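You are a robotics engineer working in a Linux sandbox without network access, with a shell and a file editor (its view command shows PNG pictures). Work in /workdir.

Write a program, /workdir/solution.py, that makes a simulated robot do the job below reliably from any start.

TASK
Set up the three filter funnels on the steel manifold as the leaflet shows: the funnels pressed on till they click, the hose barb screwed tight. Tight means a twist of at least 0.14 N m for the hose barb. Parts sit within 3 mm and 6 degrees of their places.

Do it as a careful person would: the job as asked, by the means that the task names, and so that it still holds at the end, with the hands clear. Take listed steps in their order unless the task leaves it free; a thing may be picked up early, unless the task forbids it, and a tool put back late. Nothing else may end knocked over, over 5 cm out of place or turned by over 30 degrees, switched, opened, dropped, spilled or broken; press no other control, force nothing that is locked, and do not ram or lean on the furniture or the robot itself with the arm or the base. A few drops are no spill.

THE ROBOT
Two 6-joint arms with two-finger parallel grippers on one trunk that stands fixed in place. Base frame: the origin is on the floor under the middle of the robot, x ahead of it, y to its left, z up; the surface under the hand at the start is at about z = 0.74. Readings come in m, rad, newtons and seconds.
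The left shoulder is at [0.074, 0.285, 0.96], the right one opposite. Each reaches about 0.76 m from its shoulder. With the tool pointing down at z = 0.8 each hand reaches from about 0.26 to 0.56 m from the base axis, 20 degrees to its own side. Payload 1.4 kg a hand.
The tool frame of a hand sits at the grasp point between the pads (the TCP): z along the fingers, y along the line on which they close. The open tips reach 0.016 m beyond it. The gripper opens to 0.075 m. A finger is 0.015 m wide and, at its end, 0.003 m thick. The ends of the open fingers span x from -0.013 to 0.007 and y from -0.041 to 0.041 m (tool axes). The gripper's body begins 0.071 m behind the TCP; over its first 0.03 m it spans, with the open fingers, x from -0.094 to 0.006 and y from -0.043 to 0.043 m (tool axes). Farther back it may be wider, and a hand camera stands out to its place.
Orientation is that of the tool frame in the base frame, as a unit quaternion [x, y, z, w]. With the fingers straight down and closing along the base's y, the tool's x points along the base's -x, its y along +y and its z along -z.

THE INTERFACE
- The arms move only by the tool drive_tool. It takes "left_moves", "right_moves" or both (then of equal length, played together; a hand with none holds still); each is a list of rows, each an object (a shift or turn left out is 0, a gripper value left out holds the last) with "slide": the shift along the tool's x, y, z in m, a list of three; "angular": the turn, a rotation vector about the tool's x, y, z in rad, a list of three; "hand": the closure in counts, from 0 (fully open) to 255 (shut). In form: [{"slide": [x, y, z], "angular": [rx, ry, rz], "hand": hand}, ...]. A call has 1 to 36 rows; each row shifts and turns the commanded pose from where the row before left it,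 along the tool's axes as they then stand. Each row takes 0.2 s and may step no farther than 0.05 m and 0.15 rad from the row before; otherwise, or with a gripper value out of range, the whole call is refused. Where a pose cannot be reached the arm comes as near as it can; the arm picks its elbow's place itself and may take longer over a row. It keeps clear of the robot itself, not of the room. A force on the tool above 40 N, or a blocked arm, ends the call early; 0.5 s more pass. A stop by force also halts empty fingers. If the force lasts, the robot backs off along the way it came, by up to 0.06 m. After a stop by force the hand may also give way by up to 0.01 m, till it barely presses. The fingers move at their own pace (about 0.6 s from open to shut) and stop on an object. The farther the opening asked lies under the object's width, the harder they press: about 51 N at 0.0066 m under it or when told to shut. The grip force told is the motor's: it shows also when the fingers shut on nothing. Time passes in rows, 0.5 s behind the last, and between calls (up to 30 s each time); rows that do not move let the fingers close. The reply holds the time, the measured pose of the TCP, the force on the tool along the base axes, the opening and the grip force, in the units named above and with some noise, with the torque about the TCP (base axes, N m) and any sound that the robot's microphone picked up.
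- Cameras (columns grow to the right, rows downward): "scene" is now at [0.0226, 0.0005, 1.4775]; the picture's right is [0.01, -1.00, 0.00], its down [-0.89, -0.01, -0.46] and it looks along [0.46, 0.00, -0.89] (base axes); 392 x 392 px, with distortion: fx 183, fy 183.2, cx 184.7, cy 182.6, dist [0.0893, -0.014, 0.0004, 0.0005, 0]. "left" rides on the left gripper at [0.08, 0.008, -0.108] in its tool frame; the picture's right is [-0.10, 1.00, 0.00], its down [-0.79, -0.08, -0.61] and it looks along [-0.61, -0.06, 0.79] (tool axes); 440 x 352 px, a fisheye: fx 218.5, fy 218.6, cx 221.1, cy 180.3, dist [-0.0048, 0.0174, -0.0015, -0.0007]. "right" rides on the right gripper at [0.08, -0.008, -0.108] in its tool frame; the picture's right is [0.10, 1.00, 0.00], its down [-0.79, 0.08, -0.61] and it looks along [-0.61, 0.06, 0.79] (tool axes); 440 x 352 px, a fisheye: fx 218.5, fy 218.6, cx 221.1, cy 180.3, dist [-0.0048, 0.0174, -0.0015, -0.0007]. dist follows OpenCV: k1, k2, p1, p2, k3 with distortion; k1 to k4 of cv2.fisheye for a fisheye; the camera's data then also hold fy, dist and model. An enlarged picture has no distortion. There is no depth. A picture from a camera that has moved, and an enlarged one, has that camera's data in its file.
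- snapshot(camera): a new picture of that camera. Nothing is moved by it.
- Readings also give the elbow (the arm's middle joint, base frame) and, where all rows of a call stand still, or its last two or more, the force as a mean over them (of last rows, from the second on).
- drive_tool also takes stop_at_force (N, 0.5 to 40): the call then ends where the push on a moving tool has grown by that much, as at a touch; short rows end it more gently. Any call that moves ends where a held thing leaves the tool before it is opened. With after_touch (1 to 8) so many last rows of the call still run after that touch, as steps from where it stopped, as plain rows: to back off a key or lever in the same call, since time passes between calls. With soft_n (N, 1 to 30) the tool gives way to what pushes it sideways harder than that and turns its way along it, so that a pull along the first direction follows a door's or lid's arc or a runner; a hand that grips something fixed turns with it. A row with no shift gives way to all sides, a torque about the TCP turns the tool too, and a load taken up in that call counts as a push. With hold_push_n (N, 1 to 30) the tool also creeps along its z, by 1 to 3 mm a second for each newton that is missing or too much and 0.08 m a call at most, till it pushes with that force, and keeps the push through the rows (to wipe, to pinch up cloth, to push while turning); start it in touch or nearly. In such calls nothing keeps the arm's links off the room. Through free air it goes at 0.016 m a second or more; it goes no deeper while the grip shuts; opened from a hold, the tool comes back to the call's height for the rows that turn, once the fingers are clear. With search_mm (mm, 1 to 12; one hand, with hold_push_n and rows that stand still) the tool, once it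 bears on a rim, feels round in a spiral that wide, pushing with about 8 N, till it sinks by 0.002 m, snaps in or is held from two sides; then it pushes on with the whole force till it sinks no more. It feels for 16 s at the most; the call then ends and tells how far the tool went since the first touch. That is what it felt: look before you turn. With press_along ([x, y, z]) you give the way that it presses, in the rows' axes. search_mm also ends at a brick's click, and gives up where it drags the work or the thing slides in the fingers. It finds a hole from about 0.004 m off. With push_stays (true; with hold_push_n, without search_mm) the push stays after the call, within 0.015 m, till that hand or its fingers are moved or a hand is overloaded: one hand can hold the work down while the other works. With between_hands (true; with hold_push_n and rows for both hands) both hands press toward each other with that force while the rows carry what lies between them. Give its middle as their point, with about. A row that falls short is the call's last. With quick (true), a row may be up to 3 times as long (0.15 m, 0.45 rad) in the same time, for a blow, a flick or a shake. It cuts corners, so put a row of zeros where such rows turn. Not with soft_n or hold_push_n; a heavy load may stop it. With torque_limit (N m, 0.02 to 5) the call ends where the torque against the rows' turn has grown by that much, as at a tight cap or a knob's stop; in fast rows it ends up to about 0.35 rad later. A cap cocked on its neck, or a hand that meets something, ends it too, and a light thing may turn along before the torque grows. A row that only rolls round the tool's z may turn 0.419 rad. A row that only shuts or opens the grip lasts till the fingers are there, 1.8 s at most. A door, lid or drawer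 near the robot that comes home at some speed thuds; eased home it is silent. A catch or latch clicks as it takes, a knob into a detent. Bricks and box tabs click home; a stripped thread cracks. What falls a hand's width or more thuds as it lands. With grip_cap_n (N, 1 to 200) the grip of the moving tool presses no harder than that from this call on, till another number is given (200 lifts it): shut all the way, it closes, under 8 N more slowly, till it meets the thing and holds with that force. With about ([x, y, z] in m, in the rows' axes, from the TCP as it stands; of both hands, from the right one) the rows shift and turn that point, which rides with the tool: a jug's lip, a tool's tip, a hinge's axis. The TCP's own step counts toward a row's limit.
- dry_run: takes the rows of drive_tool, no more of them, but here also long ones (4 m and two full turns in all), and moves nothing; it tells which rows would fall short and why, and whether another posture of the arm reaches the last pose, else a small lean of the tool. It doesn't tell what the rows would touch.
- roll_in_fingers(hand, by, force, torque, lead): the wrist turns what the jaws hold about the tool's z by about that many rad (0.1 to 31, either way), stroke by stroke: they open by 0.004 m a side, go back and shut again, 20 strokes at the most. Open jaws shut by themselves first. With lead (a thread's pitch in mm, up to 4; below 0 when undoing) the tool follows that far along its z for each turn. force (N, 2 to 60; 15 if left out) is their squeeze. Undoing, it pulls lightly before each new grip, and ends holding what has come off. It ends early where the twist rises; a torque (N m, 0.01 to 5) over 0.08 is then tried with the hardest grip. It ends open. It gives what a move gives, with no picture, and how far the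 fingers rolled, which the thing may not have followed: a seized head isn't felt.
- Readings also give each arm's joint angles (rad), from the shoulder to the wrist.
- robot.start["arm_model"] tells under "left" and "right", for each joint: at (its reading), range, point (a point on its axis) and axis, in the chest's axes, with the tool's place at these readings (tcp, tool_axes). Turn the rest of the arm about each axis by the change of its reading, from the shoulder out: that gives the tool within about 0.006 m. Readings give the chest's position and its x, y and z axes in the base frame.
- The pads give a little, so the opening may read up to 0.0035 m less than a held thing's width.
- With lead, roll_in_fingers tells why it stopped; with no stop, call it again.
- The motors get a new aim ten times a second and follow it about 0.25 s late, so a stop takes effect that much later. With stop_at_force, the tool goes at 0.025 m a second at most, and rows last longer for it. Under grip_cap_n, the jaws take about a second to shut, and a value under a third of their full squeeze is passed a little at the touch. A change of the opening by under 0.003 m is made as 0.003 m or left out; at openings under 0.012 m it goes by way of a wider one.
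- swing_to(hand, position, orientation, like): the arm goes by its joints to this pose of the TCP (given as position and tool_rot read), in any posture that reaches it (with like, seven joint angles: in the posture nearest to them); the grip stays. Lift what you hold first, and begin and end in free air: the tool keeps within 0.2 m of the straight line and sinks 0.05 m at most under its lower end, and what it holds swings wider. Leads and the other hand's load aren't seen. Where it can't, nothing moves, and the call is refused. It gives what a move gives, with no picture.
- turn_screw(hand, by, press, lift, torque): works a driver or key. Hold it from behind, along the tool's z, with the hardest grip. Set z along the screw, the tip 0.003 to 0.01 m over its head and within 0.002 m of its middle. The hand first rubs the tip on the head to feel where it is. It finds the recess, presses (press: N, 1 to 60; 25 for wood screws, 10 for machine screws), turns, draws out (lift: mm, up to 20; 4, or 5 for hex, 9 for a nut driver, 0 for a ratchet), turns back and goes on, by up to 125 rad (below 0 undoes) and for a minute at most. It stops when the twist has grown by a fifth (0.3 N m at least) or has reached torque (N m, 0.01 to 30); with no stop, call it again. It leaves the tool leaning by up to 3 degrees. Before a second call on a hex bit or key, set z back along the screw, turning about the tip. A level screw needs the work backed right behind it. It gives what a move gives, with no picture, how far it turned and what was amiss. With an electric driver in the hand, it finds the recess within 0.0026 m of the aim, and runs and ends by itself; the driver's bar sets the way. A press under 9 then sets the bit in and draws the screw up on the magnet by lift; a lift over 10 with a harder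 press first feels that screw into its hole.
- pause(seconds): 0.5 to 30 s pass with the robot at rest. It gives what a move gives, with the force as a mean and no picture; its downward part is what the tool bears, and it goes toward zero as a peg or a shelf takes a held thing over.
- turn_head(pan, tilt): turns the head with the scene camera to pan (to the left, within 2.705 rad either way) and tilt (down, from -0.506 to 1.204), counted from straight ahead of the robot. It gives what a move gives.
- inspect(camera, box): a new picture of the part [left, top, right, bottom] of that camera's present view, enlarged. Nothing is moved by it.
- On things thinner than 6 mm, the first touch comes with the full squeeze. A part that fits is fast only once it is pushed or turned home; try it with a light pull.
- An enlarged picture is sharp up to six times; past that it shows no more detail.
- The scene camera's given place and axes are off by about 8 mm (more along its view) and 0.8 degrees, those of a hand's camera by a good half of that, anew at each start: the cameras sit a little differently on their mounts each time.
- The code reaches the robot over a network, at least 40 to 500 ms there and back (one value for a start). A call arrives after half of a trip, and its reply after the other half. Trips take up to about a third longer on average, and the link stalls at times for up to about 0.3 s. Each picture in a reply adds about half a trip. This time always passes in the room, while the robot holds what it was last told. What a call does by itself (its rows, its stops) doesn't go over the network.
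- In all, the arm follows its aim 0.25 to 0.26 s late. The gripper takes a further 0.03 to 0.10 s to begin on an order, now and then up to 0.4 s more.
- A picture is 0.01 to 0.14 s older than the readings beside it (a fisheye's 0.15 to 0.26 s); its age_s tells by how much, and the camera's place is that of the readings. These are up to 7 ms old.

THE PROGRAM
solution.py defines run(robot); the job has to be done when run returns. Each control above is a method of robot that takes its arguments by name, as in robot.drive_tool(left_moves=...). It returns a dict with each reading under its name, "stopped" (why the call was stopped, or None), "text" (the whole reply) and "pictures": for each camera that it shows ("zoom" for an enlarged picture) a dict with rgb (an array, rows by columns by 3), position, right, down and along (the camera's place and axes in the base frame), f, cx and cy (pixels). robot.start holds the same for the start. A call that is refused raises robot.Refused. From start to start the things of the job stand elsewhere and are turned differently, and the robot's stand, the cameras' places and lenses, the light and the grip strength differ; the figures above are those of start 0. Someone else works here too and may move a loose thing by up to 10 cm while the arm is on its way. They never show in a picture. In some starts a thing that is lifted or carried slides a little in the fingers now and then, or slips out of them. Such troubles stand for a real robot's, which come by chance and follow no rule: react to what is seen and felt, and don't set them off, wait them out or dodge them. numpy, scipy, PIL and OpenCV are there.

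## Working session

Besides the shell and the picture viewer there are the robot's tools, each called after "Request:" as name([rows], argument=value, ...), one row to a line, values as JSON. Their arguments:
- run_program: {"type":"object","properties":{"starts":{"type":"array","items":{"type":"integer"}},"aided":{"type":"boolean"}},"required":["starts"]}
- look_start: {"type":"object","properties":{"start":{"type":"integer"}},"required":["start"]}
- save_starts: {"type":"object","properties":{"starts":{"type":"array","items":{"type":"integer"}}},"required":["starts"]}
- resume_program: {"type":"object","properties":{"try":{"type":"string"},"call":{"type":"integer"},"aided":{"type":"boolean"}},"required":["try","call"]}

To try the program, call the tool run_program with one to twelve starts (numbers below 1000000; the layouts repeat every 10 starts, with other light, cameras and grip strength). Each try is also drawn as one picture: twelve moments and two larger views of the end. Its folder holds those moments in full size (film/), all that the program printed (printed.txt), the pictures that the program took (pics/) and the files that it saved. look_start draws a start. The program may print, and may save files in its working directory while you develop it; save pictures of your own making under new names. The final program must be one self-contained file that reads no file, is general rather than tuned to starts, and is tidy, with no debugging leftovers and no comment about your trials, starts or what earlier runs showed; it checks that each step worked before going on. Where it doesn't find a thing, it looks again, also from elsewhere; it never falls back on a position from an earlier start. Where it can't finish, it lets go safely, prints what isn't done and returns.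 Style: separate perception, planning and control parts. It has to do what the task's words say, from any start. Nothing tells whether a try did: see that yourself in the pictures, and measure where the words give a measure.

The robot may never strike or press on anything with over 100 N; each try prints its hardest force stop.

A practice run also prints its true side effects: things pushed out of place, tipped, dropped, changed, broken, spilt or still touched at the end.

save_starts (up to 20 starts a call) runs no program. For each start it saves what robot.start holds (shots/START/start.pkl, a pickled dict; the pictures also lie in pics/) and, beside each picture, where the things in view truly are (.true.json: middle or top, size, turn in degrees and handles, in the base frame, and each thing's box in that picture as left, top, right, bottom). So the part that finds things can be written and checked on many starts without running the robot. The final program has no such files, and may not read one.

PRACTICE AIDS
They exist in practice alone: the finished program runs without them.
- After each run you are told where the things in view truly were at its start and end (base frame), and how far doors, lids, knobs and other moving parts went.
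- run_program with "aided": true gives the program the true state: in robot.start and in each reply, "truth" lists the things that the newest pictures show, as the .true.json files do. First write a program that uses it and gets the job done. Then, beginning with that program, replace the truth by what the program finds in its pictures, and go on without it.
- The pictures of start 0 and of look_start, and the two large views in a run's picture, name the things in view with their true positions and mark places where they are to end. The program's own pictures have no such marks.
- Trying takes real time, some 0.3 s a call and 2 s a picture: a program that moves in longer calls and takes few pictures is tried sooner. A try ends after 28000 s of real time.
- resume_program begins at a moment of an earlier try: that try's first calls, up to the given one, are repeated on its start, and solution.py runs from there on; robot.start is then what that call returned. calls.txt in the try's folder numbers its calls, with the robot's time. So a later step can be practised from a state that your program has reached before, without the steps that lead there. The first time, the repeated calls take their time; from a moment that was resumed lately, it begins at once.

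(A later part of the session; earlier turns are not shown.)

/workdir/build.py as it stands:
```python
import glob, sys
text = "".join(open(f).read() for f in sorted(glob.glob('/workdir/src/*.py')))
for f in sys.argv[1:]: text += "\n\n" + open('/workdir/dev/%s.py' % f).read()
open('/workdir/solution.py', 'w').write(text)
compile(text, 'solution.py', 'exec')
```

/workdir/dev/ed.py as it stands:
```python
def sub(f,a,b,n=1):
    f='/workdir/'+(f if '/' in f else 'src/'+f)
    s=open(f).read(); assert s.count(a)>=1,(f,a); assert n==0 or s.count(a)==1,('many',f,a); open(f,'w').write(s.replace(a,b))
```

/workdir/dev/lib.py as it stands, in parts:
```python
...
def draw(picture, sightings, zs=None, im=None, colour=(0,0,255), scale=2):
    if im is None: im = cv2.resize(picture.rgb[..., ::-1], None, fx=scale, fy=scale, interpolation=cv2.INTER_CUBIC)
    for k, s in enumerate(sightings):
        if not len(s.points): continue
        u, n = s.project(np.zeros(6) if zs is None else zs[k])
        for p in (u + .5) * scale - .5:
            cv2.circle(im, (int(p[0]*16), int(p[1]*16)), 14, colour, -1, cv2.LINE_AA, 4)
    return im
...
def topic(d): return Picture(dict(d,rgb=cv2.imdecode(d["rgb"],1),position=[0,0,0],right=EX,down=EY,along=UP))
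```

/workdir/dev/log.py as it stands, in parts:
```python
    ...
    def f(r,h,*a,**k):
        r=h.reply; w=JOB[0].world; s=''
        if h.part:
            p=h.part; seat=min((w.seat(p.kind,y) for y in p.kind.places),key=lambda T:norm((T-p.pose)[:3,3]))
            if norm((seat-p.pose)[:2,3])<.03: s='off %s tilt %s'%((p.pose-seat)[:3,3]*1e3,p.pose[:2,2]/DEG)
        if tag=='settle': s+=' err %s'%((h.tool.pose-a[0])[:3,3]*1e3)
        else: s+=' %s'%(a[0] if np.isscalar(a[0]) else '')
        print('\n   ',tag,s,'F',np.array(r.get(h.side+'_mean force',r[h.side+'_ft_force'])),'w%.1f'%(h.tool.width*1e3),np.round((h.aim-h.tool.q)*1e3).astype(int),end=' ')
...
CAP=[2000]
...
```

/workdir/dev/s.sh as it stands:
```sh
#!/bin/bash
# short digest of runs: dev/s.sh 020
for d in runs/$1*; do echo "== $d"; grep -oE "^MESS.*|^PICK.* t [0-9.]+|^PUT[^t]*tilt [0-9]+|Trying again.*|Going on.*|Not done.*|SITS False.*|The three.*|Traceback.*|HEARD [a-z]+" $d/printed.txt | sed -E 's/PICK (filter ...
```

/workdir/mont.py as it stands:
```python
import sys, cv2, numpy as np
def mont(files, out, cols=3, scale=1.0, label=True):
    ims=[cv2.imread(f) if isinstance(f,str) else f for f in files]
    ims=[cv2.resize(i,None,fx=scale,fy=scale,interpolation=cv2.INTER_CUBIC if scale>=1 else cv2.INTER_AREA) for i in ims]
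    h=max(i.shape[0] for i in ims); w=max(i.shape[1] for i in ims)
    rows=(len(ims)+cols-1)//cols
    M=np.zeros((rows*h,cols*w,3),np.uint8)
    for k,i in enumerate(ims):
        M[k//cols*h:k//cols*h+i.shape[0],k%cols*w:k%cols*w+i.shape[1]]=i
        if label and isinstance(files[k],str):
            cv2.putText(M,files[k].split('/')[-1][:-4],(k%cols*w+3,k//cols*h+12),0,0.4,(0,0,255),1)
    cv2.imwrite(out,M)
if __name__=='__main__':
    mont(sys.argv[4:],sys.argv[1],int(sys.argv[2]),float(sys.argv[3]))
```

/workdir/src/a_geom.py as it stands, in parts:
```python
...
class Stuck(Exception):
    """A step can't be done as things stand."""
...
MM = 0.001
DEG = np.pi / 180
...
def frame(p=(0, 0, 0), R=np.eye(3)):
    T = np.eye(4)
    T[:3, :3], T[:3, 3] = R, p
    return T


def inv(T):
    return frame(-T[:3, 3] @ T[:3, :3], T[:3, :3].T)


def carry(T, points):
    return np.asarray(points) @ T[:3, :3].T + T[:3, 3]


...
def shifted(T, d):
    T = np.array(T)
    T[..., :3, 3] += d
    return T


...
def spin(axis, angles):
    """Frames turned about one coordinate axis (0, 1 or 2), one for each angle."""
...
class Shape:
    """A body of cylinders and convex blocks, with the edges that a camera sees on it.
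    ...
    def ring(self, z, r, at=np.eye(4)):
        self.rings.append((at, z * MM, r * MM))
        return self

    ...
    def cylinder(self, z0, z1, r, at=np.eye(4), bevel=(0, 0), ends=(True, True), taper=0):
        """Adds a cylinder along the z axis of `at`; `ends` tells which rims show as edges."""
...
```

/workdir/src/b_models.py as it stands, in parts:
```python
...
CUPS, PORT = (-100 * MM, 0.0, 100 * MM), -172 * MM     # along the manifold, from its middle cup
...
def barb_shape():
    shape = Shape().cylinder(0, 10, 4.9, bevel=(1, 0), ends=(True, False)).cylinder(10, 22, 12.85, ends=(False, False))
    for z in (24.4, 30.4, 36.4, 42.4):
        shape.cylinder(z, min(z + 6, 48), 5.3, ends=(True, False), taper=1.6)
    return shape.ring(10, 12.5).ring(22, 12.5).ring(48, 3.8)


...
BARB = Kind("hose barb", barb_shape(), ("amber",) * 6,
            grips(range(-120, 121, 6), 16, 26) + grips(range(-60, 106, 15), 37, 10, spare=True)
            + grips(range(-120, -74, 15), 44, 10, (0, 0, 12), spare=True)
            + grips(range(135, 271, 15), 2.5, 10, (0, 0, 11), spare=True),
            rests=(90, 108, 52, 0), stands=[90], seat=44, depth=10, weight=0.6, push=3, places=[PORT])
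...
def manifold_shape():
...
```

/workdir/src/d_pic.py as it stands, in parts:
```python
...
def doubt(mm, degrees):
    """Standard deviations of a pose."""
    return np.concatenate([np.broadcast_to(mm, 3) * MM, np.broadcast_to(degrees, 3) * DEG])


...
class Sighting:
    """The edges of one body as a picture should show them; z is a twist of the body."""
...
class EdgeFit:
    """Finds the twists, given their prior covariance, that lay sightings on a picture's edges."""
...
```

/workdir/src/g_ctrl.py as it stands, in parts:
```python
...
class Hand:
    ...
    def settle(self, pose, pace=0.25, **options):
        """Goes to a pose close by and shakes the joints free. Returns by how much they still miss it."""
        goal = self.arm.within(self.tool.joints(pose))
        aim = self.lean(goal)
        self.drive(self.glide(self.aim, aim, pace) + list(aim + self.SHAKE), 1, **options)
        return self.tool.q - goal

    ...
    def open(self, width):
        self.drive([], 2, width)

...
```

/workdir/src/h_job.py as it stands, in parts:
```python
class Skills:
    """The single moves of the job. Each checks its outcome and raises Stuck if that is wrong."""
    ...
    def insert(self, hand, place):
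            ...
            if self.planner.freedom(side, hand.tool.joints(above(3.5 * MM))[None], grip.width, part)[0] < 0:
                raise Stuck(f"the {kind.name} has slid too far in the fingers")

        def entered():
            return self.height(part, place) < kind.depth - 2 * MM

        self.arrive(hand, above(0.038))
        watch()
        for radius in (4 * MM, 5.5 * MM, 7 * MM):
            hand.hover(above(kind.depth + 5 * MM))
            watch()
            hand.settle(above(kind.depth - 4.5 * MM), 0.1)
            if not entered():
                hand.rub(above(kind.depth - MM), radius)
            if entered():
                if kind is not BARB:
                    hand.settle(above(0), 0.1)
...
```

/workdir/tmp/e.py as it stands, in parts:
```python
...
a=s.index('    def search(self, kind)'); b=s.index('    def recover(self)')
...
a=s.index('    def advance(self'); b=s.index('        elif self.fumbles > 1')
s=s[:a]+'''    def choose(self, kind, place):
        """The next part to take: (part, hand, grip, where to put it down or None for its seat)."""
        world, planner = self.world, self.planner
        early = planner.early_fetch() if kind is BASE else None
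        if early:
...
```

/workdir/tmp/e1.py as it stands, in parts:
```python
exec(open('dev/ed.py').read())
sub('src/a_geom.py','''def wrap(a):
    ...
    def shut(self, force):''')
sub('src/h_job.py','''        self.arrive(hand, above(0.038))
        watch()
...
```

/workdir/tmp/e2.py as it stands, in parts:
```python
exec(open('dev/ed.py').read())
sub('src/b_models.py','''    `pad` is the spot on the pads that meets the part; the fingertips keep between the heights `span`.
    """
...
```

```bash
cd /workdir && cat > dev/rubs.py <<'E'
import glob,re,sys,collections
for d in sorted(sum([glob.glob('/workdir/runs/%s*'%a) for a in sys.argv[1:]],[])):
    t=open(d+'/printed.txt').read(); o=''
    for b in t.split('\nPICK ')[1:]:
        if 'INSERT' in b and 'settle off' in b: o+=' '+b.split()[1][0].upper()+b.split()[1][2]+str(b.count(' rub '))
    print(d[14:],o)
E
python3 dev/rubs.py 029 030 031; for d in runs/029* runs/031*; do awk '/INSERT -0.172/{f=1} /press/{f=0} f' $d/printed.txt | grep -B1 " rub " | grep -v "^--" | cut -c1-150 | sed "s/^/${d: -3}/"; done
```

```text
029_start21  Bs0 Bs0 Bs0 Sp0 Sp0 Sp0 Fn0 Fn0 Fn0 Ld0 Ld3 Ld0 Br0
029_start22  Bs0 Bs0 Bs0 Sp0 Sp1 Sp0 Fn0 Fn0 Fn0 Ld0 Ld0 Ld0 Br0
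029_start24  Bs0 Bs0 Bs1 Sp0 Sp1 Sp0 Fn0 Fn0 Fn0 Ld1 Ld0 Ld0 Br1
029_start25  Bs0 Bs1 Bs0 Sp0 Sp0 Sp0 Fn0 Fn1 Fn0 Ld0 Ld0 Ld0 Br1
029_start26  Bs1 Bs0 Bs0 Sp0 Sp0 Sp0 Fn0 Fn0 Fn0 Ld0 Ld0 Ld0 Br1
029_start27  Bs0 Bs2 Bs0 Sp0 Sp0 Sp0 Fn1 Fn0 Fn0 Ld0 Ld0 Ld1 Br0
029_start28  Bs0 Bs0 Bs0 Sp0 Sp0 Sp0 Fn0 Fn0
029_start29  Bs0 Bs0 Bs0 Sp0 Sp0 Sp0 Fn0 Fn0 Fn0 Ld0 Ld0 Ld0 Br1
030_start30  Bs1 Bs0
030_start31  Bs0 Bs0 Bs0 Sp0 Sp0 Sp0 Fn0 Fn0 Fn0 Ld0 Ld1 Ld1 Br1
030_start32  Bs0 Bs0
030_start36  Bs0 Bs0 Bs0 Sp0 Sp0 Sp0 Fn0 Fn0 Fn0 Ld0 Ld0 Ld0 Br1
031_start100  Bs0 Bs0 Bs0 Sp0 Sp0 Sp0 Fn0 Fn0 Fn0 Ld0 Ld0 Ld0 Br0
031_start101  Bs0 Bs0 Bs0 Sp0 Sp0 Sp0 Fn0 Fn0 Fn0 Ld0 Ld0 Ld0 Br1
031_start102  Bs0 Bs0 Bs0 Sp0 Sp0 Sp0 Fn0 Fn0 Fn0 Ld0 Ld0 Ld0 Br2
031_start103  Bs1 Bs0 Bs0 Sp0 Sp0 Sp0 Fn0 Fn0 Fn0 Ld0 Ld0 Ld0 Br1
031_start104  Bs0 Bs0 Bs0 Sp0 Sp0 Sp0 Fn0 Fn0 Fn0 Ld0 Ld0 Ld0 Br1
031_start105  Bs1 Bs0 Bs0 Sp0 Sp0 Sp1 Fn0 Fn0 Fn0 Ld0 Ld0 Ld0 Br6
031_start106  Bs1 Bs0 Bs0 Sp0 Sp0 Sp0 Fn0 Fn0 Fn0 Ld0 Ld0 Ld0 Br0
031_start107  Bs0 Bs0 Bs1 Sp0 Sp0 Sp0 Fn0 Fn0 Fn0 Ld0 Ld1 Ld0
031_start108  Bs0 Bs0 Bs0 Sp0 Sp0 Sp0 Fn0 Fn0 Fn0 Ld0 Ld0 Ld0 Br0
031_start109  Bs0 Bs0 Bs0 Sp0 Sp0
t24    settle off [ 1.7 -1.6  9.6] tilt [-0.4 -0.4] err [ 1.5 -1.7  4.0] F [-0.9  0.3 -0.1] w24.8 [ 4  8 -9  9  1 -7] 
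t24    rub off [-0.1 -3.2  5.3] tilt [0.0 0.4]  F [ 1.4 -1.8  1.0] w24.8 [ 5  4 -8 12  3 -4] 
t25    settle off [ 1.3 -0.1  9.5] tilt [-0.4 -0.4] err [ 1.2 -0.3  3.9] F [-0.2 -0.9 -0.9] w25.0 [  1   7 -13  11  -1  -8] 
t25    rub off [-0.7 -1.9  5.5] tilt [0.4 0.2]  F [-1.5 -0.1 -0.2] w24.6 [3 1 1 2 7 3] 
t26    settle off [ 1.1 -0.3  9.5] tilt [-0.2 -0.0] err [ 1.0 -0.3  4.0] F [-0.2 -1.0  1.1] w24.8 [ 0  5 -1  1 -5 -6] 
t26    rub off [-0.2 -1.5  4.9] tilt [-0.1  0.3]  F [ 2.1 -1.4 -0.4] w24.8 [ 2  0 -2  4  3  7] 
t29    settle off [ 2.4  2.0 10.5] tilt [-0.5 -0.6] err [2.3 1.8 4.9] F [0.2 0.0 0.8] w24.8 [ 2  0 10 -9  5  8] 
t29    rub off [-1.2  0.2  5.5] tilt [ 0.1 -0.1]  F [-0.5 -1.1  0.6] w24.8 [ 1 -2 -4  3  9  4] 
101    settle off [ 1.3 -0.8  9.9] tilt [-0.5 -0.2] err [ 1.2 -0.8  4.4] F [-0.1  0.5 -0.1] w24.9 [ 2  3  4 -8 -4  8] 
101    rub off [-0.5 -1.9  4.9] tilt [-0.2  0.4]  F [-0.1 -1.4 -1.7] w24.9 [ 2  3 -7 11  1 -2] 
102    settle off [ 3.1  0.3 10.2] tilt [-0.7 -0.4] err [2.8 0.1 4.6] F [ 1.2  0.8 -0.2] w24.9 [2 3 5 0 3 5] 
102    rub off [ 1.7  0.5 10.0] tilt [-0.2 -0.5]  F [-0.4 -0.1  1.3] w24.9 [ 1  1  8 -5 18  2] 
102    settle off [2.0 0.8 9.9] tilt [-0.3 -0.4] err [1.8 0.7 4.3] F [-0.5 -0.8  2.0] w24.9 [ 2  2  4 -2  3  1] 
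102    rub off [ 0.1 -1.7  5.1] tilt [-0.0  0.5]  F [ 0.0  0.6 -0.6] w24.9 [ 1 -2  2  4  1  1] 
103    settle off [ 0.7 -0.5  8.3] tilt [-0.1 -0.1] err [ 0.7 -0.5  2.8] F [ 0.5 -0.8  0.6] w24.8 [ 2  0  4 -6 -5  3] 
103    rub off [ 0.4 -1.1  5.0] tilt [-0.3  0.3]  F [-0.4 -0.1 -0.2] w24.8 [-1  0 -2  8  2  1] 
104    settle off [ 3.6 -0.4 10.6] tilt [-0.6 -0.6] err [ 3.4 -0.6  5.1] F [-1.3 -0.2  0.4] w24.8 [ 1 -1 12 -7  3  3] 
104    rub off [ 0.6 -1.5  5.4] tilt [-0.0  0.1]  F [ 0.0 -0.5  0.3] w24.8 [ 2 -5  7 -2  8  7] 
105    settle off [ 1.5  0.2 10.3] tilt [-0.6 -0.5] err [ 1.3 -0.0  4.8] F [-3.6  0.5  0.7] w25.0 [ 2  4 -5  2  4  4] 
105    rub off [ 0.8  0.9 10.2] tilt [ 0.1 -0.4]  F [ 0.6 -1.1  2.0] w25.0 [ -1   8   0  13  16 -13] 
105    settle off [1.0 2.0 9.9] tilt [-0.4 -0.4] err [0.9 1.8 4.4] F [-1.5  0.3  1.1] w25.0 [ 1  6 -9  9  2 -6] 
105    rub off [-0.6  1.2  9.8] tilt [-0.1 -0.3]  F [-3.6 -0.1  0.8] w25.0 [ 0 10 -4  7 15  0] 
105    settle off [ 1.5  1.6 10.1] tilt [-0.5 -0.7] err [1.3 1.3 4.5] F [-0.1 -1.0  0.3] w25.0 [  2   6 -11  13   7  -7] 
105    rub off [-0.9  1.2 10.0] tilt [ 0.1 -0.5]  F [-2.7  1.2  0.0] w25.0 [ -1  15 -15  18  17  -8] Trying again: the hose barb doesn't go into its seat
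105    settle off [ 1.5  0.7 10.3] tilt [-0.5 -0.5] err [1.3 0.5 4.7] F [0.0 0.3 0.0] w25.0 [ 0  4 -5  4  4 -3] 
105    rub off [ 0.9  0.5 10.1] tilt [-0.2 -0.3]  F [-0.4 -0.2  1.5] w25.0 [ 1  6  4 10 14 -1] 
105    settle off [ 1.8  1.2 11.1] tilt [-0.6 -0.4] err [1.6 1.1 5.6] F [ 0.8 -0.1 -0.1] w25.0 [ 0  3  2 -4  1  1] 
105    rub off [-0.2  1.3  9.7] tilt [-0.3 -0.3]  F [-0.3 -0.6  0.7] w25.0 [-1 10 -6 17 15 -2] 
105    settle off [ 1.6  2.7 10.2] tilt [-0.5 -0.4] err [1.4 2.6 4.6] F [-0.4 -0.5 -0.8] w25.0 [-3  0  3 -1  1 -5] 
105    rub off [-0.9  0.2  5.0] tilt [ 0.3 -0.1]  F [ 0.0  1.6 -1.4] w25.0 [ 3 -1  0 12 10  0] 
```

```bash
cd /workdir && cat > dev/barb.py <<'E'
exec(open('/workdir/dev/lib.py').read())
# where does the barb seem to be, when it truly stands in its port?
data=[]
for d in sorted(glob.glob('runs/031*')+glob.glob('runs/029*')):
    P=pickle.load(open(d+'/log.pkl','rb'))
    c=[p for p in P if p['name']=='right' and not p['model'] and any(n=='hose barb' and s=='seated' for n,s,T in p['things'])]
    for p in c[-1:]:
        M=[T for n,s,T in p['things'] if n=='manifold'][0]
        seat=M@frame([0,PORT,BARB.seat]); e=carry(inv(seat),p['cam'][:3,3])
        data.append((topic(p),p['cam'],seat@spin(2,np.arctan2(e[1],e[0])),e,p))
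print(np.array([d[3] for d in data])*1e3)
def mk(r=12.85,rr=12.5,rb=5.3,tp=1.6,rt=3.8):
    shape = Shape().cylinder(0, 10, 4.9, bevel=(1, 0), ends=(True, False)).cylinder(10, 22, r, ends=(False, False))
    for z in (24.4, 30.4, 36.4, 42.4):
        shape.cylinder(z, min(z + 6, 48), rb, ends=(True, False), taper=tp)
    return shape.ring(10, rr).ring(22, rr).ring(48, rt)
ms=manifold_shape()
for kw in [{},dict(r=13),dict(r=12.7),dict(rr=12.8),dict(rr=12.2),dict(rb=5.4),dict(r=13,rr=12.8)]:
    sh=mk(**kw); out=[]; ims=[]
    for pic,cam,seat,e,p in data:
        M=[T for n,s,T in p['things'] if n=='manifold'][0]
        s=Sighting(pic,cam,sh,seat,[(ms,M)]); f=EdgeFit([s],np.diag(doubt(2,2)**2)); out.append([*f.z[:3]*1e3,*f.z[3:5]/DEG,f.quality])
        ims.append(draw(pic,[s],[f.z]))
    print(kw,np.mean(out,0),np.std(out,0))
    if not kw: cv2.imwrite('tmp/a.png',np.hstack([cv2.resize(i,(880,880)) for i in ims[:2]]))
E
OMP_NUM_THREADS=1 python3 dev/barb.py
```

```text
[[  10.28 -143.2     5.3 ]
 [   3.71 -138.51    4.64]
 [  25.   -130.16    9.93]
 [   2.98 -139.47    5.03]
 [  27.32 -139.58    2.46]
 [ -28.89 -146.27    1.52]
 [   6.01 -131.28    7.56]
 [  40.81 -139.71    2.05]
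 [   9.48 -139.54    1.72]
 [   9.94 -146.36    5.54]
 [  43.34 -135.26    6.81]
 [  25.97 -138.97    3.61]
 [  -9.19 -143.81    4.86]
 [  26.98 -139.7     7.6 ]
 [   7.17 -145.78    1.85]]
{} [ 0.61 -0.04  0.33 -0.06  0.71  0.79] [0.33 0.1  0.2  0.21 0.19 0.04]
{'r': 13} [0.32 0.03 0.38 0.02 0.81 0.77] [0.32 0.12 0.18 0.2  0.22 0.04]
{'r': 12.7} [ 0.83 -0.11  0.3  -0.14  0.65  0.79] [0.45 0.14 0.19 0.21 0.17 0.04]
{'rr': 12.8} [ 0.44 -0.05  0.35 -0.08  0.86  0.76] [0.35 0.1  0.21 0.22 0.22 0.04]
{'rr': 12.2} [ 0.83 -0.05  0.32 -0.07  0.52  0.79] [0.35 0.1  0.2  0.21 0.18 0.04]
{'rb': 5.4} [ 0.4  -0.06  0.36 -0.08  0.75  0.79] [0.34 0.1  0.2  0.2  0.2  0.04]
{'r': 13, 'rr': 12.8} [0.1  0.03 0.4  0.03 0.99 0.76] [0.36 0.12 0.19 0.21 0.23 0.05]
```

View /workdir/tmp/a.png

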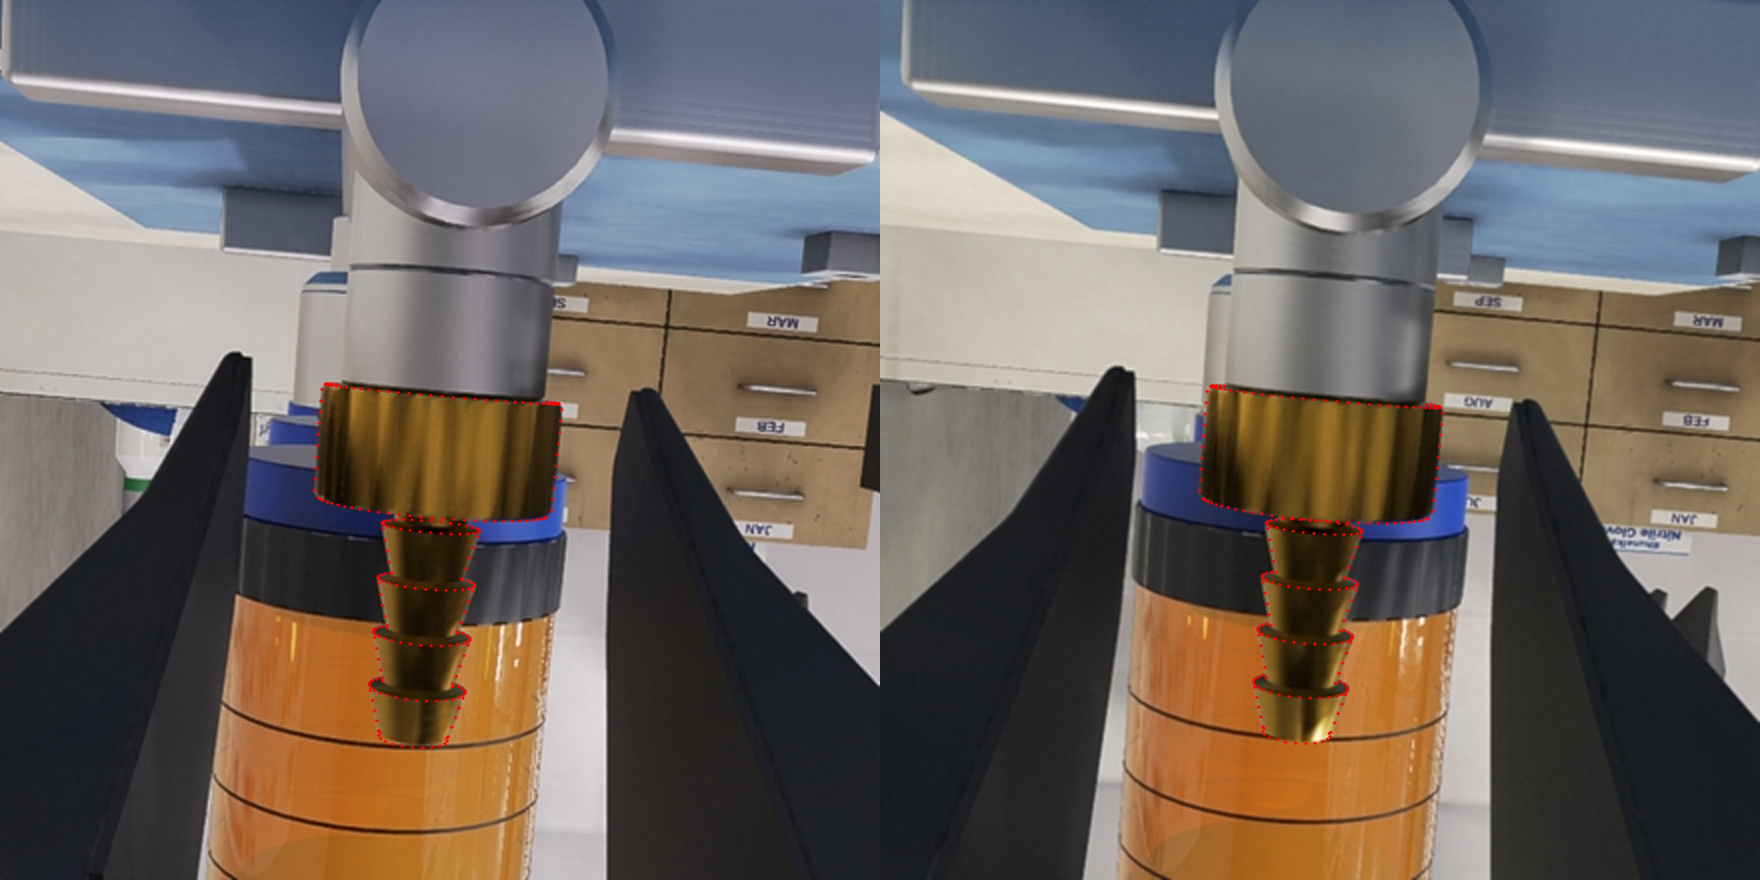

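```bash
cd /workdir && cat > tmp/e.py <<'E'
exec(open('dev/ed.py').read())
sub('b_models.py','cylinder(0, 10, 4.9, bevel=(1, 0), ends=(True, False)).cylinder(10, 22, 12.85,','cylinder(0, 10, 5, bevel=(1, 0), ends=(True, False)).cylinder(10, 22, 12.95,')
sub('b_models.py','min(z + 6, 48), 5.3,','min(z + 6, 48), 5.4,')
sub('b_models.py','ring(10, 12.5).ring(22, 12.5)','ring(10, 12.6).ring(22, 12.6)')
sub('h_job.py','(4 * MM, 5.5 * MM, 7 * MM)','(4.5 * MM, 7 * MM, 10 * MM)')
E
python3 tmp/e.py; cat > dev/perch.py <<'E'
# dev only: lets go of parts right over their seats, to exercise the recovery code
_arrive=Skills.arrive; PERCHED={}; PRNG=[]
CAP[0]=3000
def _arrive2(s,hand,pose,opening=None):
    if not PRNG: PRNG.append(np.random.default_rng(int(s.world.lenses['scene'].rgb.sum())))
    rng=PRNG[0]; part=hand.part
    _arrive(s,hand,pose,opening)
    if part is not None and part.kind not in PERCHED and rng.random()<.6:
        PERCHED[part.kind]=1
        hand.settle(shifted(pose,np.append(rng.normal(0,.003,2),-rng.uniform(0,.015))))
        at=part.pose; hand.open(min(hand.grip.width+.02,.075))
        print('\nMESS',part.kind.name,'perch',at[:3,3]*1e3)
        raise Stuck('MESS')
Skills.arrive=_arrive2
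E
python3 build.py log perch
```

```text
(no output)
```

Request:
run_program(starts=[110,113,115,117])

```text
start 110: the program ran to its end; ended at 1487 s after 635 calls; force stops 0; side effects: none; picture: runs/032_start110/film.png
truly, at the start (base frame, m): filter base middle [0.492, -0.213, 0.769], turned -90.0 degrees; filter support middle [0.253, 0.174, 0.75], turned -9.0 degrees; funnel lid middle [0.541, 0.265, 0.76], turned 136.0 degrees; filter base middle [0.368, -0.216, 0.769], turned 66.0 degrees; filter support middle [0.325, -0.066, 0.757], turned -177.0 degrees; funnel lid middle [0.285, 0.355, 0.76], turned 65.0 degrees; filter base middle [0.264, -0.25, 0.769], turned 64.0 degrees; filter support middle [0.37, 0.18, 0.757], turned 91.0 degrees; funnel lid middle [0.381, 0.274, 0.76], turned 131.0 degrees; filter funnel middle [0.415, -0.376, 0.768], turned 171.0 degrees; filter funnel middle [0.504, -0.411, 0.768], turned -106.0 degrees; filter funnel middle [0.284, -0.365, 0.773], turned -85.0 degrees; hose barb middle [0.465, 0.462, 0.753], turned -106.0 degrees; blue work board middle [0.427, 0.03, 0.75], turned -90.0 degrees; steel manifold middle [0.477, 0.03, 0.778], turned -90.0 degrees
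truly, at the end (base frame, m): filter base middle [0.474, 0.143, 0.811], turned -34.0 degrees; funnel lid middle [0.472, 0.044, 0.901], turned 99.0 degrees; filter base middle [0.471, -0.057, 0.811], turned 149.0 degrees; funnel lid middle [0.475, 0.144, 0.901], turned 20.0 degrees; filter base middle [0.472, 0.043, 0.811], turned 121.0 degrees; funnel lid middle [0.472, -0.057, 0.901], turned 108.0 degrees; filter funnel middle [0.471, -0.057, 0.86], turned 119.0 degrees; filter funnel middle [0.474, 0.143, 0.86], turned 179.0 degrees; filter funnel middle [0.472, 0.043, 0.86], turned 159.0 degrees; hose barb middle [0.469, -0.129, 0.816], turned 175.0 degrees
b q0.80 s0 t1.00 h 0.4 
    shut  45 F [-0.0  0.0  0.3] w24.8 [ 0 -3 -1  3  1  0] M -0.00 M 0.16 M 0.53 M 0.13 M 0.33 
    press off [-1.0 -1.1  0.7] tilt [-0.7  0.1] 0 F [ 0.1  0.3 -0.5] w24.8 [ 3 -2 -4 -7  0  0]  <snap 37> 
   pic 213 scene | all q0.92 s11 |  lid q0.91 s1 t1.00 h -0.5 
    SITS True [ 0.0 -0.1 -0.5] [-0.2 -0.0] 
   pic 214 scene | all q0.93 s7 |  lid q0.93 s0 t1.00 h -0.6 
    SITS True [-0.6  0.5 -0.6] [-0.1 -0.1] 
   pic 215 scene | all q0.93 s3 |  lid q0.91 s0 t1.00 h 0.1 
    SITS True [0.1 0.0 0.1] [-0.1 -0.0] The three funnels are set up and the hose barb is tight.

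                                                                                                                                                                                                                                                                                                                                                                                                                                                                                                                                                                                                                                                                                                                                                                                                                                                                                                                                                                                                                                                                                                                                                                                                                                                                                                                                                                                                                                                                                                                                                                                                                                                                                                                                                                                                                                                                                                                                                                            .

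start 113: the program ran to its end; ended at 1273 s after 548 calls; force stops 0; side effects: none; picture: runs/032_start113/film.png
truly, at the start (base frame, m): filter base middle [0.525, -0.216, 0.769], turned 91.0 degrees; filter support middle [0.3, -0.101, 0.757], turned -142.0 degrees; funnel lid middle [0.492, 0.275, 0.76], turned -90.0 degrees; filter base middle [0.419, -0.225, 0.769], turned 16.0 degrees; filter support middle [0.376, -0.046, 0.757], turned -4.0 degrees; funnel lid middle [0.399, 0.275, 0.76], turned -90.0 degrees; filter base middle [0.326, -0.232, 0.769], turned 175.0 degrees; filter support middle [0.342, 0.21, 0.757], turned 179.0 degrees; funnel lid middle [0.295, 0.301, 0.76], turned -166.0 degrees; filter funnel middle [0.542, -0.394, 0.767], turned -168.0 degrees; filter funnel middle [0.466, -0.343, 0.776], turned 6.0 degrees; filter funnel middle [0.314, -0.317, 0.776], turned -175.0 degrees; hose barb middle [0.504, 0.366, 0.761], turned 134.0 degrees; blue work board middle [0.427, 0.03, 0.75], turned -90.0 degrees; steel manifold middle [0.477, 0.03, 0.778], turned -90.0 degrees
truly, at the end (base frame, m): filter base middle [0.469, 0.042, 0.811], turned 159.0 degrees; funnel lid middle [0.465, -0.057, 0.901], turned -139.0 degrees; filter base middle [0.475, 0.143, 0.811], turned 50.0 degrees; funnel lid middle [0.47, 0.043, 0.901], turned -64.0 degrees; filter base middle [0.465, -0.057, 0.811], turned -66.0 degrees; funnel lid middle [0.475, 0.143, 0.901], turned -83.0 degrees; filter funnel middle [0.475, 0.143, 0.86], turned 166.0 degrees; filter funnel middle [0.469, 0.042, 0.86], turned 167.0 degrees; filter funnel middle [0.465, -0.057, 0.86], turned 175.0 degrees; hose barb middle [0.461, -0.129, 0.816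], turned 35.0 degrees
 barb q0.77 s0 t1.00 h 0.7 
    shut  45 F [0.2 0.0 0.4] w24.7 [-1  0  4 -3  1  6] M 0.08 M 0.18 M 0.29 M 0.18 M 0.27 
    press off [2.0 1.5 0.4] tilt [-0.8 -0.1] 0 F [ 0.1 -0.8 -0.1] w24.5 [ 4 -4 -2 -7  6  1]  <snap 29> 
   pic 151 scene | all q0.88 s2 |  lid q0.93 s1 t1.00 h -0.5 
    SITS True [-0.4 -0.0 -0.5] [-0.2 -0.3] 
   pic 152 scene | all q0.89 s3 |  lid q0.94 s0 t1.00 h -0.8 
    SITS True [-0.2 -0.2 -0.8] [-0.0 -0.1] 
   pic 153 scene | all q0.90 s1 |  lid q0.94 s0 t1.00 h -0.2 
    SITS True [-0.3  0.3 -0.2] [-0.0 -0.0] The three funnels are set up and the hose barb is tight.

                                                                                                                                                                                                                                                                                                                                                                                                                                                                                                                                                                                                                                                                                                                                                                                                                                                                                                                                                                                                                                                                                                                                                                                                                                                                                                                                                                                                                                                                                                                                                                                                                                                                                                                                                                                                                                                   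                                                                                                                         .

start 115: the program ran to its end; ended at 460 s after 204 calls; force stops 0; side effects: none; picture: runs/032_start115/film.png
truly, at the start (base frame, m): filter base middle [0.635, -0.194, 0.769], turned -159.0 degrees; filter support middle [0.458, 0.188, 0.758], turned 52.0 degrees; funnel lid middle [0.681, 0.086, 0.76], turned 176.0 degrees; filter base middle [0.491, -0.226, 0.769], turned 24.0 degrees; filter support middle [0.392, -0.107, 0.757], turned 95.0 degrees; funnel lid middle [0.517, 0.273, 0.76], turned -96.0 degrees; filter base middle [0.472, -0.048, 0.769], turned 175.0 degrees; filter support middle [0.391, 0.063, 0.758], turned -137.0 degrees; funnel lid middle [0.405, 0.382, 0.76], turned 81.0 degrees; filter funnel middle [0.634, -0.328, 0.776], turned 26.0 degrees; filter funnel middle [0.485, -0.331, 0.776], turned 23.0 degrees; filter funnel middle [0.349, -0.327, 0.773], turned 129.0 degrees; hose barb middle [0.535, 0.413, 0.753], turned 158.0 degrees; blue work board middle [0.527, 0.03, 0.75], turned -90.0 degrees; steel manifold middle [0.577, 0.03, 0.778], turned -90.0 degrees
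truly, at the end (base frame, m): filter base middle [0.576, -0.055, 0.811], turned 164.0 degrees; filter support middle [0.457, 0.188, 0.758], turned 52.0 degrees; funnel lid middle [0.681, 0.086, 0.76], turned 176.0 degrees; filter base middle [0.573, 0.031, 0.818], turned -20.0 degrees; filter support middle [0.392, -0.107, 0.757], turned 95.0 degrees; funnel lid middle [0.517, 0.273, 0.76], turned -96.0 degrees; filter base middle [0.577, 0.145, 0.812], turned -162.0 degrees; filter support middle [0.391, 0.063, 0.758], turned -137.0 degrees; funnel lid middle [0.405, 0.382, 0.76], turned 81.0 degrees; filter funnel middle [0.621, -0.301, 0.776], turned 115.0 degrees; filter funnel middle [0.484, -0.328, 0.776], turned 107.0 degrees; filter funnel middle [0.498, 0.105, 0.783], turned -165.0 degrees; hose barb middle [0.535, 0.413, 0.753], turned 158.0 degrees; steel manifold middle [0.577, 0.03, 0.778], turned -90.0 degrees; blue work board middle [0.527, 0.03, 0.75], turned -90.0 degrees
 s0 
   pic 96 right 
      confirm 96 filter base False 
      confirm 96 filter base False 
      confirm 96 filter base False 
      confirm 96 filter base False 
  STOP [[538, 1012, 625, 1204, 906, -1865], [537, 1016, 582, 1268, 901, -1869], [0, 934, 1098, 1497, -535, 1028], [11, 822, 807, 1774, -483, 992]] 36 (1,) {'opening': 0.075} [0.1, 0.1, -0.2] 
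Trying again: the right arm stopped short: right hand out of reach, approached as far as the arm can: row 32 (row 32: joint 4 at its end (1 is at the shoulder); short by 0.005 m and 0.052 rad).
 <snap 14>  <snap 15> Not done: dev time cap

                                                                                                                                                                                                                                                                                                                                                                                                                                                                                                                                                                                                                                                                                                                                                                                                                                                                                                                                                                                                                                                                                                                                                                                                                                                                                                                                                                                                                                                                                                                                                                                                                                                                                                                                                                                                                                                                                                                                                                            .

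start 117: the program ran to its end; ended at 439 s after 235 calls; force stops 0; side effects: none; picture: runs/032_start117/film.png
truly, at the start (base frame, m): filter base middle [0.724, -0.267, 0.769], turned 157.0 degrees; filter support middle [0.512, 0.101, 0.757], turned 162.0 degrees; funnel lid middle [0.673, 0.209, 0.76], turned 15.0 degrees; filter base middle [0.453, -0.268, 0.769], turned 45.0 degrees; filter support middle [0.419, 0.138, 0.757], turned -90.0 degrees; funnel lid middle [0.461, 0.311, 0.76], turned -91.0 degrees; filter base middle [0.482, -0.05, 0.769], turned -51.0 degrees; filter support middle [0.403, -0.085, 0.75], turned -43.0 degrees; funnel lid middle [0.403, 0.052, 0.758], turned -112.0 degrees; filter funnel middle [0.573, -0.328, 0.776], turned -2.0 degrees; filter funnel middle [0.567, -0.49, 0.768], turned -112.0 degrees; filter funnel middle [0.427, -0.413, 0.773], turned -33.0 degrees; hose barb middle [0.588, 0.33, 0.761], turned 160.0 degrees
truly, at the end (base frame, m): filter base middle [0.627, -0.005, 0.812], turned -161.0 degrees; filter support middle [0.512, 0.101, 0.757], turned 162.0 degrees; funnel lid middle [0.673, 0.209, 0.76], turned 15.0 degrees; filter base middle [0.627, 0.095, 0.812], turned 83.0 degrees; filter support middle [0.419, 0.138, 0.757], turned -90.0 degrees; funnel lid middle [0.461, 0.311, 0.76], turned -91.0 degrees; filter base middle [0.515, -0.19, 0.774], turned -80.0 degrees; filter support middle [0.403, -0.085, 0.75], turned -43.0 degrees; funnel lid middle [0.403, 0.052, 0.758], turned -112.0 degrees; filter funnel middle [0.573, -0.328, 0.776], turned -2.0 degrees; filter funnel middle [0.567, -0.49, 0.768], turned -112.0 degrees; filter funnel middle [0.427, -0.413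, 0.773], turned -33.0 degrees; hose barb middle [0.588, 0.33, 0.761], turned 160.0 degrees
m 125 filter support False 
   pic 126 left | all q0.85 s0 | all q0.85 s0 
   pic 127 left 
      confirm 127 funnel lid False 
      confirm 127 funnel lid False 
      confirm 127 funnel lid False 
      confirm 127 filter funnel False 
      confirm 127 filter funnel False 
      confirm 127 filter funnel False 
      confirm 127 filter base False 
      confirm 127 filter base False 
      confirm 127 filter support False 
      confirm 127 filter support False 
      confirm 127 filter support False Trying again: a filter base wasn't found.
 <snap 14>  <snap 15> Not done: dev time cap

                                                                                                                                                                                                                                                                                                                                                                                                                                                                                                                                                                                                                                                                                                                                                                                                                                                                                                                                                                                                                                                                                                                                                                                                                                                                                                                                                                                                                                                                                                                                                                                                                                                                                                                                                                              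                                                                                                                                                                                              .
```

```bash
cd /workdir; bash dev/s.sh 032 2300
```

```text
== runs/032_start110
 base left 40 from0 | t 45.8 MESS filter base perch | !!: MESS. | base right 45 from1 | t 198.5 !!: the filter base doesn't go into its seat. | base right 30 from1 | t 325.2 !!: something is in the way of the fingers at the filter base. | base right 30 from0 | t 353.3 !!: the filter base is no longer where it was. | base right 30 from47 | t 370.3 !!: something is in the way of the fingers at the filter base. !!: OOR(row 4: joint 4 at its end | base right 25 from46 | t 404.6 | base left -45 from61 | t 448.0 | support right 20 from1 | t 494.8 MESS filter support perch | !!: MESS. | support left 35 from0 | t 541.7 | support left 20 from1 | t 582.5 | support left 10 from1 | t 621.2 | funnel right 60 from91 | t 653.4 MESS filter funnel perch | !!: MESS. | funnel left 18 from0 | t 701.6 snap | funnel right 66 from99 | t 749.1 snap | funnel right -54 from91 | t 804.5 !!: the filter funnel is no longer where it was. | funnel right -96 from92 | t 818.2 PUT | tilt 91 | funnel right 54 from91 | t 876.2 snap | lid left 40 from1 | t 934.8 MESS funnel lid perch | !!: MESS. | lid right 45 from0 | t 974.2 | lid left 30 from1 | t 1009.2 | lid left 20 from1 | t 1051.0 | barb left -48 from90 | t 1092.5 PUT | tilt 90 | barb right 60 from91 | t 1150.7 MESS hose barb perch | !!: MESS. | barb right 60 from0 | t 1198.0 The three funnels are set up and the hose barb is tight. 

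== runs/032_start113
 base right 40 from1 | t 38.3 | base right 30 from1 | t 74.4 MESS filter base perch | !!: MESS. | base right 50 from39 | t 108.1 | base right 15 from1 | t 152.1 !!: stopped in row 3 (right hand): the held thing left the tool | base right 15 from0 | t 175.6 | support left 20 from1 | t 213.3 | support left 35 from0 | t 256.8 MESS filter support perch | !!: MESS. | support right 20 from0 | t 289.8 | support left 25 from2 | t 326.7 | funnel right 72 from91 | t 368.7 snap | funnel right 78 from89 | t 458.4 snap | funnel right -108 from91 | t 527.5 PUT | tilt 91 | funnel right 54 from91 | t 586.2 MESS filter funnel perch | !!: MESS. | funnel right 18 from0 | t 624.3 snap | lid left 45 from1 | t 672.4 MESS funnel lid perch | !!: MESS. | lid right 25 from0 | t 715.0 | lid left 35 from2 | t 748.9 | lid left 20 from1 | t 787.9 | barb left -48 from91 | t 821.6 PUT | tilt 90 !!: stopped in row 8 (left hand): the held thing left the tool | barb left -66 from107 | t 882.3 PUT | tilt 90 | barb right 60 from90 | t 938.5 MESS hose barb perch | !!: MESS. | barb right 60 from0 | t 990.9 The three funnels are set up and the hose barb is tight. 

== runs/032_start115
 funnel right 54 from82 | t 41.8 PUT | tilt 0 !!: no way was found to bring a funnel lid to its place. !!: no way was found to bring a funnel lid to its place. !!: no way was found to bring a funnel lid to its place. | base left 30 from1 | t 108.9 | base right 45 from1 | t 149.2 MESS filter base perch | !!: MESS. | base right 50 from1 | t 267.0 !!: the filter base doesn't go into its seat. !!: OOR(row 32: joint 4 at its end | Not done: dev time cap 

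== runs/032_start117
 base left 40 from1 | t 40.1 MESS filter base perch | !!: MESS. | base right 60 from2 | t 77.4 !!: the filter base doesn't go into its seat. !!: the manifold is no longer where it was. PUT | tilt 62 | base right 55 from0 | t 167.5 | base right 45 from1 | t 224.6 | base right 70 from69 | t 281.9 !!: the filter base is no longer where it was. !!: a filter base wasn't found. !!: a filter base wasn't found. Not done: dev time cap 
```

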